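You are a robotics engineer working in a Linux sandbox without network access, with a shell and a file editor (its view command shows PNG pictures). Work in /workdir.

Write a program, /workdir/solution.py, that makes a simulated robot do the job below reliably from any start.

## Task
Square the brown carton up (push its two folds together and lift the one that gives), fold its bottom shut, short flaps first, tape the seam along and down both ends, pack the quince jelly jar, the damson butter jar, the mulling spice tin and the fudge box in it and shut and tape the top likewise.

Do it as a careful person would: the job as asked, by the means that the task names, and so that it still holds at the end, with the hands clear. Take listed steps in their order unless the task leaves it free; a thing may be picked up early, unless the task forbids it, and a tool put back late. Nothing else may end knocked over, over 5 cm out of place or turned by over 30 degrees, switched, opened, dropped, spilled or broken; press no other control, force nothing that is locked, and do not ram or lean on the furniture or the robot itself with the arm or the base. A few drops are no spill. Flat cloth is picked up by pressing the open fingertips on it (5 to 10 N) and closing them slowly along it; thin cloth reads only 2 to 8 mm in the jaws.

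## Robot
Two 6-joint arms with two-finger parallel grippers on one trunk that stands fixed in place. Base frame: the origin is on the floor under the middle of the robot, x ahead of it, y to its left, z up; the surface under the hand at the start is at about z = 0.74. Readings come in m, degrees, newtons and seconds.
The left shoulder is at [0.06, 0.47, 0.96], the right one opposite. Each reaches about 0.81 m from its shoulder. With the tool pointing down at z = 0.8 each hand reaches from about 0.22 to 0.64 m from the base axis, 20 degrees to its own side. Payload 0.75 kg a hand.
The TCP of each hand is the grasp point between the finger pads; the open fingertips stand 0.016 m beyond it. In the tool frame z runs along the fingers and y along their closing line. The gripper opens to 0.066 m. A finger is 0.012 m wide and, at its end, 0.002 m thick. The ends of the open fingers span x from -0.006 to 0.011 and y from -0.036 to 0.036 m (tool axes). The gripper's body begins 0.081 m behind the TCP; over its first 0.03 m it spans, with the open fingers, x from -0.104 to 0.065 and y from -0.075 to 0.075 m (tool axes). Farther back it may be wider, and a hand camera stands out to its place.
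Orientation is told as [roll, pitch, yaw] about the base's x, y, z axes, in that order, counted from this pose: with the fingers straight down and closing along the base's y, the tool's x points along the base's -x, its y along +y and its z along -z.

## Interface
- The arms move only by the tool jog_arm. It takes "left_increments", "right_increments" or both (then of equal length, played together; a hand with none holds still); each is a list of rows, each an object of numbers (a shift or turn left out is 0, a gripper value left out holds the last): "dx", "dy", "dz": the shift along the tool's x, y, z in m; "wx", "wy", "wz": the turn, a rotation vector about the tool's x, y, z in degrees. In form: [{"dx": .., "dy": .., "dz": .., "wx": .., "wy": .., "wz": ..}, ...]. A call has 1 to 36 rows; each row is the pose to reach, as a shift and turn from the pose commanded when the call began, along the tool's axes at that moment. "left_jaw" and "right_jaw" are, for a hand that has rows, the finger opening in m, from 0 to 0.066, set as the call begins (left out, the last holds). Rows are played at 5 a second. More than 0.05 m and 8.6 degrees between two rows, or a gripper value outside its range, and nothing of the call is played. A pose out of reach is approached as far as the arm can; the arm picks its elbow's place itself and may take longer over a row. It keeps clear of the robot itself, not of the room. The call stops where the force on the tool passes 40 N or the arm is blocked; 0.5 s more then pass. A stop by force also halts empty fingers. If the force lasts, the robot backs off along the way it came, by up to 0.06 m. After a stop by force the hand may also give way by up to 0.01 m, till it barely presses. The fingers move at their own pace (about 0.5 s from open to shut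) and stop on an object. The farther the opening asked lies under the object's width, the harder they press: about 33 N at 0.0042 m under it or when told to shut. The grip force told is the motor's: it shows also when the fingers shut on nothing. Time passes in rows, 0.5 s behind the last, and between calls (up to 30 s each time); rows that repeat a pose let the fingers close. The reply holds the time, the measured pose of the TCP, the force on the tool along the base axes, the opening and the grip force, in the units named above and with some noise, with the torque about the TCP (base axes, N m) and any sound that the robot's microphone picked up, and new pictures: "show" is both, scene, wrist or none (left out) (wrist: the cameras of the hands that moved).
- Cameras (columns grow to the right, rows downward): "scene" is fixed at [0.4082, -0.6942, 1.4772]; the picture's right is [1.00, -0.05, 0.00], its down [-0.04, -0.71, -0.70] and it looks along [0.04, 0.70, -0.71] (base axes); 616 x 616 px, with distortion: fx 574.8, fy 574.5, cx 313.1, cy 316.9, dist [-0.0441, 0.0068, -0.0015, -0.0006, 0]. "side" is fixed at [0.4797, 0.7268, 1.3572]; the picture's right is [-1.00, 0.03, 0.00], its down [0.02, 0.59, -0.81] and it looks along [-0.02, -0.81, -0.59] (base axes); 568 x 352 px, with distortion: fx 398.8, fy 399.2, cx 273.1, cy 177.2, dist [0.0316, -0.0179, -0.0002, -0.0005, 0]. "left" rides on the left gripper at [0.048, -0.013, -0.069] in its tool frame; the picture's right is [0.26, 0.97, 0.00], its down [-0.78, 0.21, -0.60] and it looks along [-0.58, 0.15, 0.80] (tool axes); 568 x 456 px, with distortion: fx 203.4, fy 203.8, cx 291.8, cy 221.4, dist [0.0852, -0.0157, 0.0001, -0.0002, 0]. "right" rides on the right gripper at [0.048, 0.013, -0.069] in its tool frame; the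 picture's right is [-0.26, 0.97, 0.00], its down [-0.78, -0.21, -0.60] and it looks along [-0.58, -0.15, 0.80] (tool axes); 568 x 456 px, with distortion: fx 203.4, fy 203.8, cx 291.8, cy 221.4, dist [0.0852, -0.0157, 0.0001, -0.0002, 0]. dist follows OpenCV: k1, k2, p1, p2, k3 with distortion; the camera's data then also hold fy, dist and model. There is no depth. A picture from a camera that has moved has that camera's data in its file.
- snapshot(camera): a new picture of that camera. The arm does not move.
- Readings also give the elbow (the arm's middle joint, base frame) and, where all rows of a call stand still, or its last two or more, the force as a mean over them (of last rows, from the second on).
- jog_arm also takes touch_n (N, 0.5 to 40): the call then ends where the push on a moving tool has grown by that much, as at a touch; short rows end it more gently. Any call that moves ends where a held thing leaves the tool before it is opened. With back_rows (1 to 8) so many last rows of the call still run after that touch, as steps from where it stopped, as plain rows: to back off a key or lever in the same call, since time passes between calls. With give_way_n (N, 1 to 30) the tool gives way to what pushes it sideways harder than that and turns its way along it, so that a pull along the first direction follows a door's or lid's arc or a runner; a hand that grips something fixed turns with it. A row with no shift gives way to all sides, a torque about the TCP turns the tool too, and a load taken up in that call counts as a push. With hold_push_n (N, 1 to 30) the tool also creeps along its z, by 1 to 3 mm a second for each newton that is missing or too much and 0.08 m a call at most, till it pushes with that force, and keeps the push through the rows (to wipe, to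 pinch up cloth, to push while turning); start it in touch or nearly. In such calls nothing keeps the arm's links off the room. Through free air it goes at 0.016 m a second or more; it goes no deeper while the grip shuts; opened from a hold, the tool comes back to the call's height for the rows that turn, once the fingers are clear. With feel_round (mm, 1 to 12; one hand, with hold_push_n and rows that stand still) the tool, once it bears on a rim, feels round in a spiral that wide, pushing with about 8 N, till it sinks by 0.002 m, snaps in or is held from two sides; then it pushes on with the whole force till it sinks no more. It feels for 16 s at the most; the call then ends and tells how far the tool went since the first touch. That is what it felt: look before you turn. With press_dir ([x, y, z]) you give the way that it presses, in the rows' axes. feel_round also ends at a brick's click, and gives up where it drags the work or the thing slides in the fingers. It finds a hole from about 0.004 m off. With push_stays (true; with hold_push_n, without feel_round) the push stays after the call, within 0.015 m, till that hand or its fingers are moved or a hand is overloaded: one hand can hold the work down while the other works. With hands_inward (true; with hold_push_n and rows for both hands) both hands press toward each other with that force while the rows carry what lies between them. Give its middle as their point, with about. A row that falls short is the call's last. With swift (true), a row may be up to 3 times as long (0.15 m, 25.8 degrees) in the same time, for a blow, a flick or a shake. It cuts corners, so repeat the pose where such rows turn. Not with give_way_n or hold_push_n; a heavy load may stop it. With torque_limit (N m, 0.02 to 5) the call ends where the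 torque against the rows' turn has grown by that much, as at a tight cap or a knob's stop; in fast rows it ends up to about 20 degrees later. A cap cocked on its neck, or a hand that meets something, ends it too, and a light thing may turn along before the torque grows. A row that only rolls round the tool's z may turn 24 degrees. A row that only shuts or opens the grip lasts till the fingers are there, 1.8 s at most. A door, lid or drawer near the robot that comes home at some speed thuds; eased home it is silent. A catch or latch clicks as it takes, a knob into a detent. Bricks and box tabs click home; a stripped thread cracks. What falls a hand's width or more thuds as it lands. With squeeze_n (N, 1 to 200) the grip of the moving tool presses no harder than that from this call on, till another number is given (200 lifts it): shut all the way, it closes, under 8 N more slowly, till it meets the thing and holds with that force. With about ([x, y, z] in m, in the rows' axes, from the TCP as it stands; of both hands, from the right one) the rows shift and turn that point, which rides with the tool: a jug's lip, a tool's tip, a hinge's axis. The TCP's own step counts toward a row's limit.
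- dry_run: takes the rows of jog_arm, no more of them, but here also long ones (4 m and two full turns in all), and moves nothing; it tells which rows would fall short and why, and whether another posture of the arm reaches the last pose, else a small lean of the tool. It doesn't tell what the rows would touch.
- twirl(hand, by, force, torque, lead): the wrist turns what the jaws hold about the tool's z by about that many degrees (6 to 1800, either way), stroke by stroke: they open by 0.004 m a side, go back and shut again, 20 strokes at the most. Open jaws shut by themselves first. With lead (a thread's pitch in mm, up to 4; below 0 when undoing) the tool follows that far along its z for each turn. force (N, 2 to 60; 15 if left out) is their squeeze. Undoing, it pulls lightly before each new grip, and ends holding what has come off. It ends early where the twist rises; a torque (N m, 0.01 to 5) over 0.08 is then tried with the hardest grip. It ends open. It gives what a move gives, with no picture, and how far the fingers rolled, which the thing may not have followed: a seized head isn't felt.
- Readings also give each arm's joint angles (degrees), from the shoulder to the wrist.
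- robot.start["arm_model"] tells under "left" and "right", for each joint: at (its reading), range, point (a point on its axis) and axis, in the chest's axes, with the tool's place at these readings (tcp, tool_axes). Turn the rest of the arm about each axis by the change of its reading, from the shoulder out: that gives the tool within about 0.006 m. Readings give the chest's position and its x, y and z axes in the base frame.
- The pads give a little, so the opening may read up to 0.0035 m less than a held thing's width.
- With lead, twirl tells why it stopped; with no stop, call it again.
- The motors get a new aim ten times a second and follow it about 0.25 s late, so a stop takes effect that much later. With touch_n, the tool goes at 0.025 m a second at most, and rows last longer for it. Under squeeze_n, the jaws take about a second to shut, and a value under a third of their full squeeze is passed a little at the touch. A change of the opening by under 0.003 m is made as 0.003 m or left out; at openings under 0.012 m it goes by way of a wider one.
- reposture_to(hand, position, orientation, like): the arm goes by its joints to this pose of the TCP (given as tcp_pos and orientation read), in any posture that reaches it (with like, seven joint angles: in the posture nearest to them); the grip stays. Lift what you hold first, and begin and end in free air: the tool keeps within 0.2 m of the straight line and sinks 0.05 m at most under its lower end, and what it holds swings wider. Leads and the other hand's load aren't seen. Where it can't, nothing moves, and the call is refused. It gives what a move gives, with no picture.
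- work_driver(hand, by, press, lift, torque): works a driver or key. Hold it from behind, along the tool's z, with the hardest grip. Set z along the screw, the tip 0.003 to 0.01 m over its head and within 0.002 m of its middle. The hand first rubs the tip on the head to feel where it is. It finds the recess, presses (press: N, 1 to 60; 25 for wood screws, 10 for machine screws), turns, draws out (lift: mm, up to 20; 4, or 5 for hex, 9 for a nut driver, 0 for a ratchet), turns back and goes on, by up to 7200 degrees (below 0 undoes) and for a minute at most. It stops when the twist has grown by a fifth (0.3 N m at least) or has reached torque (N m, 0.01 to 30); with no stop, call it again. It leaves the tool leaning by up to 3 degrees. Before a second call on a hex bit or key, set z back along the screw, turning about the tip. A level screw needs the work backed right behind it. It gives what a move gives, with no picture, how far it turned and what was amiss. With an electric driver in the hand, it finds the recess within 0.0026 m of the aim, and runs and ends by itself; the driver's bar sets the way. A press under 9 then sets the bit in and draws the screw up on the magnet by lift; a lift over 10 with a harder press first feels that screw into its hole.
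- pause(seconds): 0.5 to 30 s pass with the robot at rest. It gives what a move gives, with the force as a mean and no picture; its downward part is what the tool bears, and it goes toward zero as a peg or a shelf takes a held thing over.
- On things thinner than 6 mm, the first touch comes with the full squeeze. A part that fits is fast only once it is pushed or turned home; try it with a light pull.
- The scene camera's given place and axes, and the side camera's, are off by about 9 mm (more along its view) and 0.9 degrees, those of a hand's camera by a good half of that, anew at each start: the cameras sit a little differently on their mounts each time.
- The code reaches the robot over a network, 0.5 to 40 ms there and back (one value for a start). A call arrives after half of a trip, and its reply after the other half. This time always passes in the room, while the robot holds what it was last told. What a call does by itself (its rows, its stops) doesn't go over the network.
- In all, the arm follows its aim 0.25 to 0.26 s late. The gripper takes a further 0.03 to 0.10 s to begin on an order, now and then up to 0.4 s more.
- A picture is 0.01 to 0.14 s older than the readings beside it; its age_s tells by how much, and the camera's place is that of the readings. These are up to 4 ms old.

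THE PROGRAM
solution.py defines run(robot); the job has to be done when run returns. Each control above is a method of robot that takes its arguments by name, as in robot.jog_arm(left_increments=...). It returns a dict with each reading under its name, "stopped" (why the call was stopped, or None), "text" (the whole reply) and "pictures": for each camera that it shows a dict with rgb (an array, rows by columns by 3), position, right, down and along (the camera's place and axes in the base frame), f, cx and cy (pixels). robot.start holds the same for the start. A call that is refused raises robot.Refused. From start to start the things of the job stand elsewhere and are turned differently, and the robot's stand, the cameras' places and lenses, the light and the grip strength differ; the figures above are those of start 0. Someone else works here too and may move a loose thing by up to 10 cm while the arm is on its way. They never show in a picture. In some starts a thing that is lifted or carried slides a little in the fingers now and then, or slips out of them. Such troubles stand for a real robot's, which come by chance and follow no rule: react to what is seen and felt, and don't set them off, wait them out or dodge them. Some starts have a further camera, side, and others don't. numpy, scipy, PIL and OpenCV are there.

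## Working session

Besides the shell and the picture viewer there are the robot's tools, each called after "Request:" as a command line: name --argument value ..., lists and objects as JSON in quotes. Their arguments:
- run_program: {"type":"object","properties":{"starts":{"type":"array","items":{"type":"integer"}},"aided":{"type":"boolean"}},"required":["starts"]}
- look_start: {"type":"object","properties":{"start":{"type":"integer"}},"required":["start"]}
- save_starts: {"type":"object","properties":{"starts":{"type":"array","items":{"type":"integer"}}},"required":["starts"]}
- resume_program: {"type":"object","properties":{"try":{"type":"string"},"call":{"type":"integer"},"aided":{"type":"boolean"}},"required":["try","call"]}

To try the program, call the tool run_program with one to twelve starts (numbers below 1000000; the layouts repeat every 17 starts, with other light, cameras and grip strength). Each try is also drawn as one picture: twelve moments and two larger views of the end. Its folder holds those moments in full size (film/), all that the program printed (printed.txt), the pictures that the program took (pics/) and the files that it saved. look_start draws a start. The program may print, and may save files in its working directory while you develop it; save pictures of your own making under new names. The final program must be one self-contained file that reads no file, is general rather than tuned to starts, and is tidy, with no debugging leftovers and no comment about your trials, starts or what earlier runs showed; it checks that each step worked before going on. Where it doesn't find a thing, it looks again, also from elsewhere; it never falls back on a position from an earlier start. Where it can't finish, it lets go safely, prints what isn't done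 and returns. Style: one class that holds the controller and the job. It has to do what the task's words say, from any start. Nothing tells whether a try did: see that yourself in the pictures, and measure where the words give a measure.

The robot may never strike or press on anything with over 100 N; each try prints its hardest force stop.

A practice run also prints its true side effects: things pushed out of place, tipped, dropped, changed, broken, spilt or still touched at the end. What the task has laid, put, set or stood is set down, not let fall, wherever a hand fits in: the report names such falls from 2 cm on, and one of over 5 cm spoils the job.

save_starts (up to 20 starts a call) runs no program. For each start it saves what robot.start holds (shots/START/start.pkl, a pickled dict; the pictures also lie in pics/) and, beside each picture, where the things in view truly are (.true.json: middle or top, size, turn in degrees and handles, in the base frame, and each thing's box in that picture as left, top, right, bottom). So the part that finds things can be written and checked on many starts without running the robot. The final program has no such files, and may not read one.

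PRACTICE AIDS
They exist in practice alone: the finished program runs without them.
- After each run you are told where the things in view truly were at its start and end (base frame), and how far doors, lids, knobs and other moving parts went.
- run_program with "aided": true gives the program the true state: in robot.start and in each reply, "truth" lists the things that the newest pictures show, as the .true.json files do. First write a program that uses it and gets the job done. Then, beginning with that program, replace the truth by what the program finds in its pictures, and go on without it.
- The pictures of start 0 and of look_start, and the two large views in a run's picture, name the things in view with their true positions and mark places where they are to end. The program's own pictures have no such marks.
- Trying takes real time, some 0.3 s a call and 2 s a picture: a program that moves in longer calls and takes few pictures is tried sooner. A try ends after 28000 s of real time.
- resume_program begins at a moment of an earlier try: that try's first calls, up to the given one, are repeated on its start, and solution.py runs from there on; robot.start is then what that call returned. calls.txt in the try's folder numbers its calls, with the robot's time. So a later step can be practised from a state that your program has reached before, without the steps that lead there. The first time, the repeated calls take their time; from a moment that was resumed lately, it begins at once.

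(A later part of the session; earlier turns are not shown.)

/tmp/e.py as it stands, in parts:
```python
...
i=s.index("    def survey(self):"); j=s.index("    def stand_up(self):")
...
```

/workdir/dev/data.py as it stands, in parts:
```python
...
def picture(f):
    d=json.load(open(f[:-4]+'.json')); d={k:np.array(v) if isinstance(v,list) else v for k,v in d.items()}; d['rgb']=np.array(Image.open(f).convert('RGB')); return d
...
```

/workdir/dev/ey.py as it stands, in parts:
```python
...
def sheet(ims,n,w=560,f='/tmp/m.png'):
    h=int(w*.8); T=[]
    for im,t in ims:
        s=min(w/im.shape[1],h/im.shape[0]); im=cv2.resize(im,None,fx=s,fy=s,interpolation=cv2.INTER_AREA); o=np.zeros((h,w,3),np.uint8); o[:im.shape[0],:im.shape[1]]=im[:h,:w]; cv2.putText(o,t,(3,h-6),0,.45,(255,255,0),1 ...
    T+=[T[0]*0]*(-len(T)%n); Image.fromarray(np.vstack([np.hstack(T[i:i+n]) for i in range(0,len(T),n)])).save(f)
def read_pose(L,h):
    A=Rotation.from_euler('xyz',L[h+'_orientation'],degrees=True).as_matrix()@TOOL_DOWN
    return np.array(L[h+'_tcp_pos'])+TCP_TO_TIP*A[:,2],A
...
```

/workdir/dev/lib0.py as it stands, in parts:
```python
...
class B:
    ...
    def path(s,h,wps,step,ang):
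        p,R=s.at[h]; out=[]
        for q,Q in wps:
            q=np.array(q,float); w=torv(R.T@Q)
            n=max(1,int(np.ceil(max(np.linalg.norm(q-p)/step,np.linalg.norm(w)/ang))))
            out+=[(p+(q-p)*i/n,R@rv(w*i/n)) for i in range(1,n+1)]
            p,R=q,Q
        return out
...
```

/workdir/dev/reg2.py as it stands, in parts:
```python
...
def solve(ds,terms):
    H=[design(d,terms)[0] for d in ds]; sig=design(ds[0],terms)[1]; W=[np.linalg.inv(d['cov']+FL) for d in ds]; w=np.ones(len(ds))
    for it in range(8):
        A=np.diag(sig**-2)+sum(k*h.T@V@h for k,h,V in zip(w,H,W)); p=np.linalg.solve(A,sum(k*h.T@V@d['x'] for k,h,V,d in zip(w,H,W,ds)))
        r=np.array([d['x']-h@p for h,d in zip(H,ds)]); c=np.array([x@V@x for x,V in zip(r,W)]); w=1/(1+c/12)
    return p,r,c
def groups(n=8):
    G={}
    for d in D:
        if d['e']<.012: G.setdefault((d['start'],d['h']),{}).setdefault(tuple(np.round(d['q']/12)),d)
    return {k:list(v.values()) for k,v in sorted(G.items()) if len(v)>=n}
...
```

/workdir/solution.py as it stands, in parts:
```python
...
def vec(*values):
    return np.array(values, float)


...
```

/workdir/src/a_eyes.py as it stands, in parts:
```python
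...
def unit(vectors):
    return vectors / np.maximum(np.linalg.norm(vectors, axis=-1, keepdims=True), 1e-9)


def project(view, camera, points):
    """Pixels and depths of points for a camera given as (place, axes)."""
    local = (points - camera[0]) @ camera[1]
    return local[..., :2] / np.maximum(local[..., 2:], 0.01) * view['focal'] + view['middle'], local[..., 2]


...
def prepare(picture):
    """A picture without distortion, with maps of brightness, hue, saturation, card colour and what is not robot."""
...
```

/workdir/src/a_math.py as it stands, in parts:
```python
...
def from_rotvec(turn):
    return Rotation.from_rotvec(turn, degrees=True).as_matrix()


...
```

View /tmp/m.png

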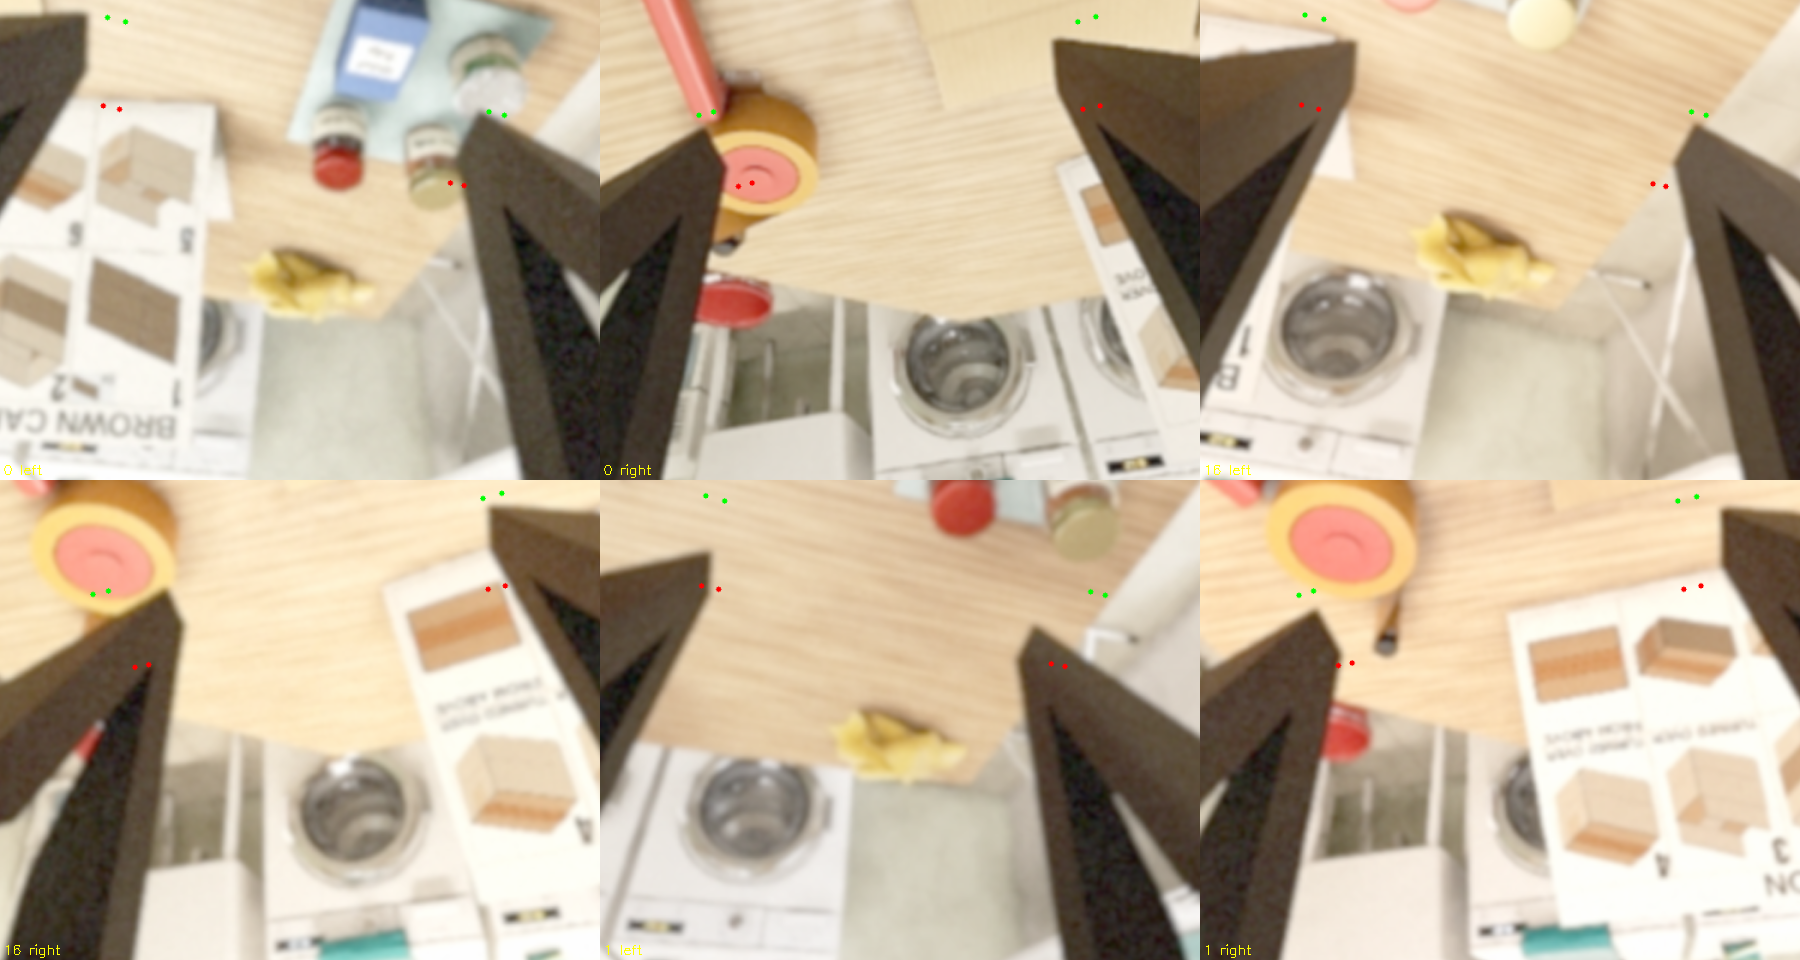

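```bash
cd /workdir/dev; cat > apex.py <<'E'
from reg2 import *
from scipy.optimize import least_squares
def apexes(views,hand):
    bright=np.max([v['rgb'].max(axis=2) for v in views],axis=0); out=[]
    v=views[0]; s=1 if hand=='left' else -1
    dark=cv2.morphologyEx((bright<95).astype(np.uint8),cv2.MORPH_OPEN,np.ones((2,2)))
    n,lab=cv2.connectedComponents(dark)
    for side in (1,-1):
        px=project(v,v['camera'],v['tool'][0]+np.array([vec(.009,side*.034,0),vec(.009,side*.046,-.03),vec(-.012,side*.038,-.03)])@v['tool'][1].T)[0]
        way=unit(unit(px[0]-px[1])+unit(px[0]-px[2]))
        r,c=np.nonzero(dark); P=np.c_[c,r]; P=P[np.linalg.norm(P-px[0],axis=1)<45]
        out.append(P[np.argsort(-P@way)[:4]].mean(0))
    return np.array(out)
G=groups(5); rows=[]
for (st,h),ds in G.items():
    vs=[]; 
    for l in ALL:
        if l['start']==st and l['at'][0] in('find_flat_carton','survey') and h in l['files'] and len(vs)<2 and l['L'][h+'_grip_width']>.065:
            v=prepare(picture(l['files'][h])); v['tool']=read_pose(l['L'],h); vs.append(v)
    p,_,_=solve(ds,'om'); a=apexes(vs,h); a1=apexes(vs[:1],h); v=vs[0]; A=v['tool'][1]
    rows.append((st,h,len(ds),p[6:],a,v['focal'],v['middle'],A.T@v['camera'][1],np.abs(a-a1).max()))
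def pred(r,tip,m):
    c=vec(.048,-.013 if r[1]=='left' else .013,-.085)+m[:3]/1000; R=from_rotvec(m[3:])@r[7]
    return project(dict(focal=r[5],middle=r[6]),(c,R),np.array([tip,tip*vec(1,-1,1)]))[0]
tip=least_squares(lambda t:np.concatenate([(pred(r,t,r[3])-r[4]).ravel()*np.sqrt(r[2]) for r in rows]),vec(.009,.034,0),loss='soft_l1',f_scale=10).x; print(tip*1000)
for r in rows:
    s=least_squares(lambda m:(pred(r,tip,np.r_[m,r[3][3:]])-r[4]).ravel(),np.zeros(3)); print(r[0],r[1],r[2],r[3][:3],s.x,s.x-r[3][:3],np.abs(s.fun).max().round(1),r[8].round(1))
E
python3 apex.py; python3 - <<'E'
import sys; sys.path.insert(0,'/workdir/dev')
import os; os.chdir('/workdir/dev')
from reg2 import *
np.set_printoptions(precision=2)
P=np.array([solve(ds,'om')[0] for ds in groups(5).values()]); print(P.mean(0),P.std(0)); print(np.corrcoef(P[:,:6].T))
E
```

```text
[ 5.2 34.2  6.2]
0 left 23 [-3.9  3.   2.5] [-11.3   4.8   1. ] [-7.4  1.7 -1.6] 21.7 0.0
0 right 22 [-0.6  1.8 -0.2] [  8.7  -2.4 -23.9] [  9.3  -4.2 -23.7] 5.4 3.0
1 left 20 [10.5  1.7 -7.6] [10.   1.7 -2.3] [-0.5  0.   5.3] 0.1 54.2
1 right 19 [-4.4 -1.3  7.7] [-4.5 -3.4 14. ] [-0.1 -2.1  6.2] 1.0 31.0
2 left 26 [ 0.9 -0.9  0.2] [  1.5   2.  -23. ] [  0.6   2.9 -23.3] 19.5 7.2
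2 right 28 [4.1 1.1 3.2] [-7.2  2.6  1.4] [-11.2   1.5  -1.8] 32.1 0.0
3 left 9 [ 0.1 -2.4 -3. ] [  0.4   3.9 -28.8] [  0.3   6.3 -25.8] 13.5 0.0
3 right 7 [-6.9  1.1  6.1] [-10.9   0.5  -7. ] [ -4.   -0.6 -13.2] 15.4 2.8
4 left 12 [-4.  -2.1  8. ] [ -5.2   3.2 -12. ] [ -1.2   5.3 -19.9] 23.8 0.0
4 right 10 [-0.8  5.6 -2.6] [-0.1  5.6  1.7] [0.6 0.  4.3] 0.2 0.2
5 left 10 [ 2.8 -1.  -4.1] [ 22.1   3.8 -54.2] [ 19.4   4.8 -50. ] 10.4 0.0
5 right 8 [ 1.   1.6 -8.6] [ 17.2  -4.6 -34.3] [ 16.2  -6.2 -25.7] 2.7 0.0
6 left 6 [ 3.5 -1.7 -2. ] [  8.8 -11.9 -18.6] [  5.4 -10.2 -16.6] 5.1 0.0
6 right 6 [-1.  -1.4  3.2] [-7.4 -4.6 -6.6] [-6.4 -3.2 -9.8] 24.0 0.0
7 left 20 [ 1.3 -2.2 -2.2] [  5.6   3.9 -36.7] [  4.3   6.1 -34.5] 17.4 0.0
7 right 20 [-1.2 -3.4  4.4] [  4.5  12.5 -28.8] [  5.7  15.8 -33.2] 15.5 0.0
8 left 6 [1.8 2.1 3.1] [ 10.5   9.8 -31.9] [  8.7   7.7 -35. ] 14.4 0.2
8 right 7 [ 1.3 -0.4  1.9] [  5.3  -4.8 -27.9] [  4.   -4.4 -29.8] 18.4 0.0
9 left 8 [-0.1  1.1  0.4] [-1.3 -1.9  3.2] [-1.2 -2.9  2.8] 0.6 0.8
9 right 10 [-2.2  1.   7.7] [-1.  -2.7 -3.3] [  1.2  -3.7 -11. ] 21.5 0.0
10 left 5 [ 0.9 -2.9 -3.3] [ 2.  -3.8 -5.6] [ 1.1 -0.9 -2.3] 0.3 0.0
10 right 7 [ 1.7  1.2 -7.1] [-1.3  2.5 -0. ] [-3.   1.3  7. ] 0.6 36.0
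11 left 31 [ 1.7 -1.  -0.4] [ 0.6 -1.8  4.8] [-1.1 -0.9  5.1] 0.1 0.0
11 right 32 [ 3.3 -4.1 -1.4] [ 10.6   3.6 -15.5] [  7.3   7.7 -14.1] 0.9 0.0
12 left 8 [-1.5 -1.6  0.6] [-5.6 -2.5  4.3] [-4.1 -0.9  3.7] 0.3 0.0
12 right 9 [0.6 0.2 1.7] [0.4 1.4 4.6] [-0.1  1.3  2.9] 0.1 0.0
13 left 13 [-0.2  1.5 -6. ] [  2.6 -14.3 -27.5] [  2.9 -15.7 -21.5] 9.1 0.0
13 right 12 [ 3.  -2.1 -3.5] [ 3.1 -0.2 -2.3] [0.1 1.8 1.2] 0.5 0.0
14 left 9 [-1.1  0.7 -0.9] [-9.6  1.8 -6.9] [-8.5  1.1 -5.9] 21.9 0.0
14 right 7 [-0.9 -0.3  2.4] [-3.5 -7.3 -9.2] [ -2.6  -6.9 -11.7] 14.6 0.0
15 left 13 [ 3.3 -2.9  1.3] [  8.3   1.3 -39.4] [  5.    4.2 -40.7] 19.7 0.8
15 right 11 [ 2.7 -4.  -7.5] [ 13.9  -7.9 -27.5] [ 11.2  -3.9 -20. ] 4.0 0.2
16 left 23 [ 1.3 -2.7 -5.8] [-0.3 -4.4  0.3] [-1.6 -1.7  6.1] 0.6 0.0
16 right 24 [  4.2  -3.9 -12. ] [-13.5   0.3   6.2] [-17.8   4.3  18.2] 25.3 0.0
[-0.1   0.13 -0.21 -0.09  0.54  0.54  0.63 -0.56 -0.69 -0.04 -0.04  0.01] [0.92 0.43 0.54 2.6  1.16 1.75 3.05 2.21 4.83 0.29 0.27 0.05]
[[ 1.    0.34 -0.2  -0.93 -0.2   0.05]
 [ 0.34  1.   -0.75 -0.51  0.33 -0.15]
 [-0.2  -0.75  1.    0.37 -0.64 -0.03]
 [-0.93 -0.51  0.37  1.   -0.12 -0.03]
 [-0.2   0.33 -0.64 -0.12  1.    0.08]
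 [ 0.05 -0.15 -0.03 -0.03  0.08  1.  ]]
```

```bash
cd /workdir/dev; python3 - <<'E'
s=open('apex.py').read()
a=s.index('def apexes'); b=s.index('G=groups')
s=s[:a]+'''def apexes(views,hand):
    v=views[0]; out=[]
    bright=np.clip(np.max([v['rgb'].max(axis=2) for v in views],axis=0),50,130)
    for side in (1,-1):
        px=project(v,v['camera'],v['tool'][0]+vec(1,side,1)*np.array([[.0075,.035,0],[.0075,.049,-.03],[-.006,.034,0]])@v['tool'][1].T)[0]
        grid=np.mgrid[-14:15,-14:15].T
        inside=np.all(grid@np.linalg.inv(px[1:]-px[0])>=0,axis=2); near=np.linalg.norm(grid,axis=2)<14.5
        rim=near&(cv2.dilate(np.uint8(inside),np.ones((11,11)))>0)&~inside; inside&=near
        score=cv2.filter2D(bright,-1,rim/rim.sum()-inside/inside.sum())
        c,r=px[0].astype(int)-40; w=score[r:r+81,c:c+81]; i=np.unravel_index(w.argmax(),w.shape); out.append((c+i[1],r+i[0]))
        v.setdefault('dbg',[]).append((px-px[0]+out[-1],w.max()))
    return np.array(out,float)
ims=[]
'''+s[b:]
s=s.replace("    rows.append(","""    im=np.uint8(255*(v['rgb']/255)**.5)
    for px,sc in v['dbg'][:2]:
        for q in px[1:]: cv2.line(im,tuple(int(x) for x in px[0]),tuple(int(x) for x in q),(0,255,0),1)
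    ims.append((im[120:330,160:420],f"{st} {h} {v['dbg'][0][1]:.0f} {v['dbg'][1][1]:.0f}"))
    rows.append(""")+"sheet(ims[:12],6,300)\n"
open('apex.py','w').write(s)
E
python3 apex.py
```

```text
[ 9.6 33.2 -1. ]
0 left 23 [-3.9  3.   2.5] [-4.3  4.7  4.2] [-0.4  1.7  1.7] 0.3 0.0
0 right 22 [-0.6  1.8 -0.2] [ 0.8  2.2 -1.9] [ 1.3  0.5 -1.7] 0.4 0.0
1 left 20 [10.5  1.7 -7.6] [11.1  2.7 -6.7] [0.5 1.  0.9] 0.3 0.0
1 right 19 [-4.4 -1.3  7.7] [-3.3 -3.6  9. ] [ 1.1 -2.2  1.3] 0.8 0.0
2 left 26 [ 0.9 -0.9  0.2] [ 0.3 -1.4  1.3] [-0.6 -0.5  1.1] 0.4 1.0
2 right 28 [4.1 1.1 3.2] [5.1 1.8 3.7] [1.  0.7 0.5] 0.3 0.0
3 left 9 [ 0.1 -2.4 -3. ] [-3.  -0.  -4.2] [-3.1  2.4 -1.2] 0.2 0.0
3 right 7 [-6.9  1.1  6.1] [-7.8  2.   2. ] [-0.9  0.9 -4.2] 0.5 1.0
4 left 12 [-4.  -2.1  8. ] [-4.  -0.8  9.7] [-0.   1.3  1.7] 0.4 0.0
4 right 10 [-0.8  5.6 -2.6] [ 1.2  5.1 -3.3] [ 2.  -0.5 -0.7] 0.2 0.0
5 left 10 [ 2.8 -1.  -4.1] [ 2.7 -4.2 -0.8] [-0.1 -3.1  3.4] 0.3 0.0
5 right 8 [ 1.   1.6 -8.6] [ 1.8  1.7 -6.9] [0.8 0.1 1.7] 0.0 0.0
6 left 6 [ 3.5 -1.7 -2. ] [ 5.5 -2.2 -6.3] [ 2.  -0.4 -4.3] 0.2 0.0
6 right 6 [-1.  -1.4  3.2] [-2.  -2.4  3.8] [-0.9 -1.   0.6] 0.6 0.0
7 left 20 [ 1.3 -2.2 -2.2] [-5.4 -4.5 13.1] [-6.7 -2.3 15.4] 3.7 0.0
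7 right 20 [-1.2 -3.4  4.4] [-0.9 -4.3  3.2] [ 0.3 -1.  -1.2] 0.5 0.0
8 left 6 [1.8 2.1 3.1] [1.2 1.8 2.4] [-0.6 -0.2 -0.7] 0.3 0.0
8 right 7 [ 1.3 -0.4  1.9] [ 1.6  0.5 -1. ] [ 0.3  0.9 -2.9] 1.1 0.0
9 left 8 [-0.1  1.1  0.4] [ 0.2 -0.8 -1.9] [ 0.3 -1.9 -2.3] 0.9 0.0
9 right 10 [-2.2  1.   7.7] [ 1.   0.2 10.1] [ 3.1 -0.8  2.3] 0.2 0.0
10 left 5 [ 0.9 -2.9 -3.3] [ 2.9 -2.4 -9.6] [ 2.   0.5 -6.4] 0.1 0.0
10 right 7 [ 1.7  1.2 -7.1] [ 0.   2.3 -4.7] [-1.6  1.2  2.4] 0.6 1.0
11 left 31 [ 1.7 -1.  -0.4] [ 2.  -0.7  0.4] [0.2 0.3 0.7] 0.0 0.0
11 right 32 [ 3.3 -4.1 -1.4] [ 2.7 -4.3 -3.8] [-0.5 -0.2 -2.4] 0.5 0.0
12 left 8 [-1.5 -1.6  0.6] [-3.8 -1.6 -1. ] [-2.3  0.  -1.6] 0.8 0.0
12 right 9 [0.6 0.2 1.7] [ 1.4  1.3 -0.1] [ 0.8  1.2 -1.8] 0.4 0.0
13 left 13 [-0.2  1.5 -6. ] [-1.8  0.5 -4.1] [-1.6 -0.9  1.9] 0.7 0.0
13 right 12 [ 3.  -2.1 -3.5] [ 4.3 -0.3 -7.1] [ 1.3  1.8 -3.6] 0.7 0.0
14 left 9 [-1.1  0.7 -0.9] [-3.3  1.5 -0.1] [-2.2  0.8  0.9] 0.0 0.0
14 right 7 [-0.9 -0.3  2.4] [-4.7 -2.1  7.2] [-3.9 -1.7  4.8] 0.2 0.0
15 left 13 [ 3.3 -2.9  1.3] [ 2.1 -3.7 -1.7] [-1.1 -0.9 -3. ] 0.1 0.0
15 right 11 [ 2.7 -4.  -7.5] [ 2.1 -2.1 -8.9] [-0.6  1.9 -1.4] 0.1 1.0
16 left 23 [ 1.3 -2.7 -5.8] [ 1.6 -3.2 -5. ] [ 0.3 -0.5  0.8] 0.6 0.0
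16 right 24 [  4.2  -3.9 -12. ] [  4.3  -4.8 -11.6] [ 0.  -0.9  0.3] 0.3 0.0
```

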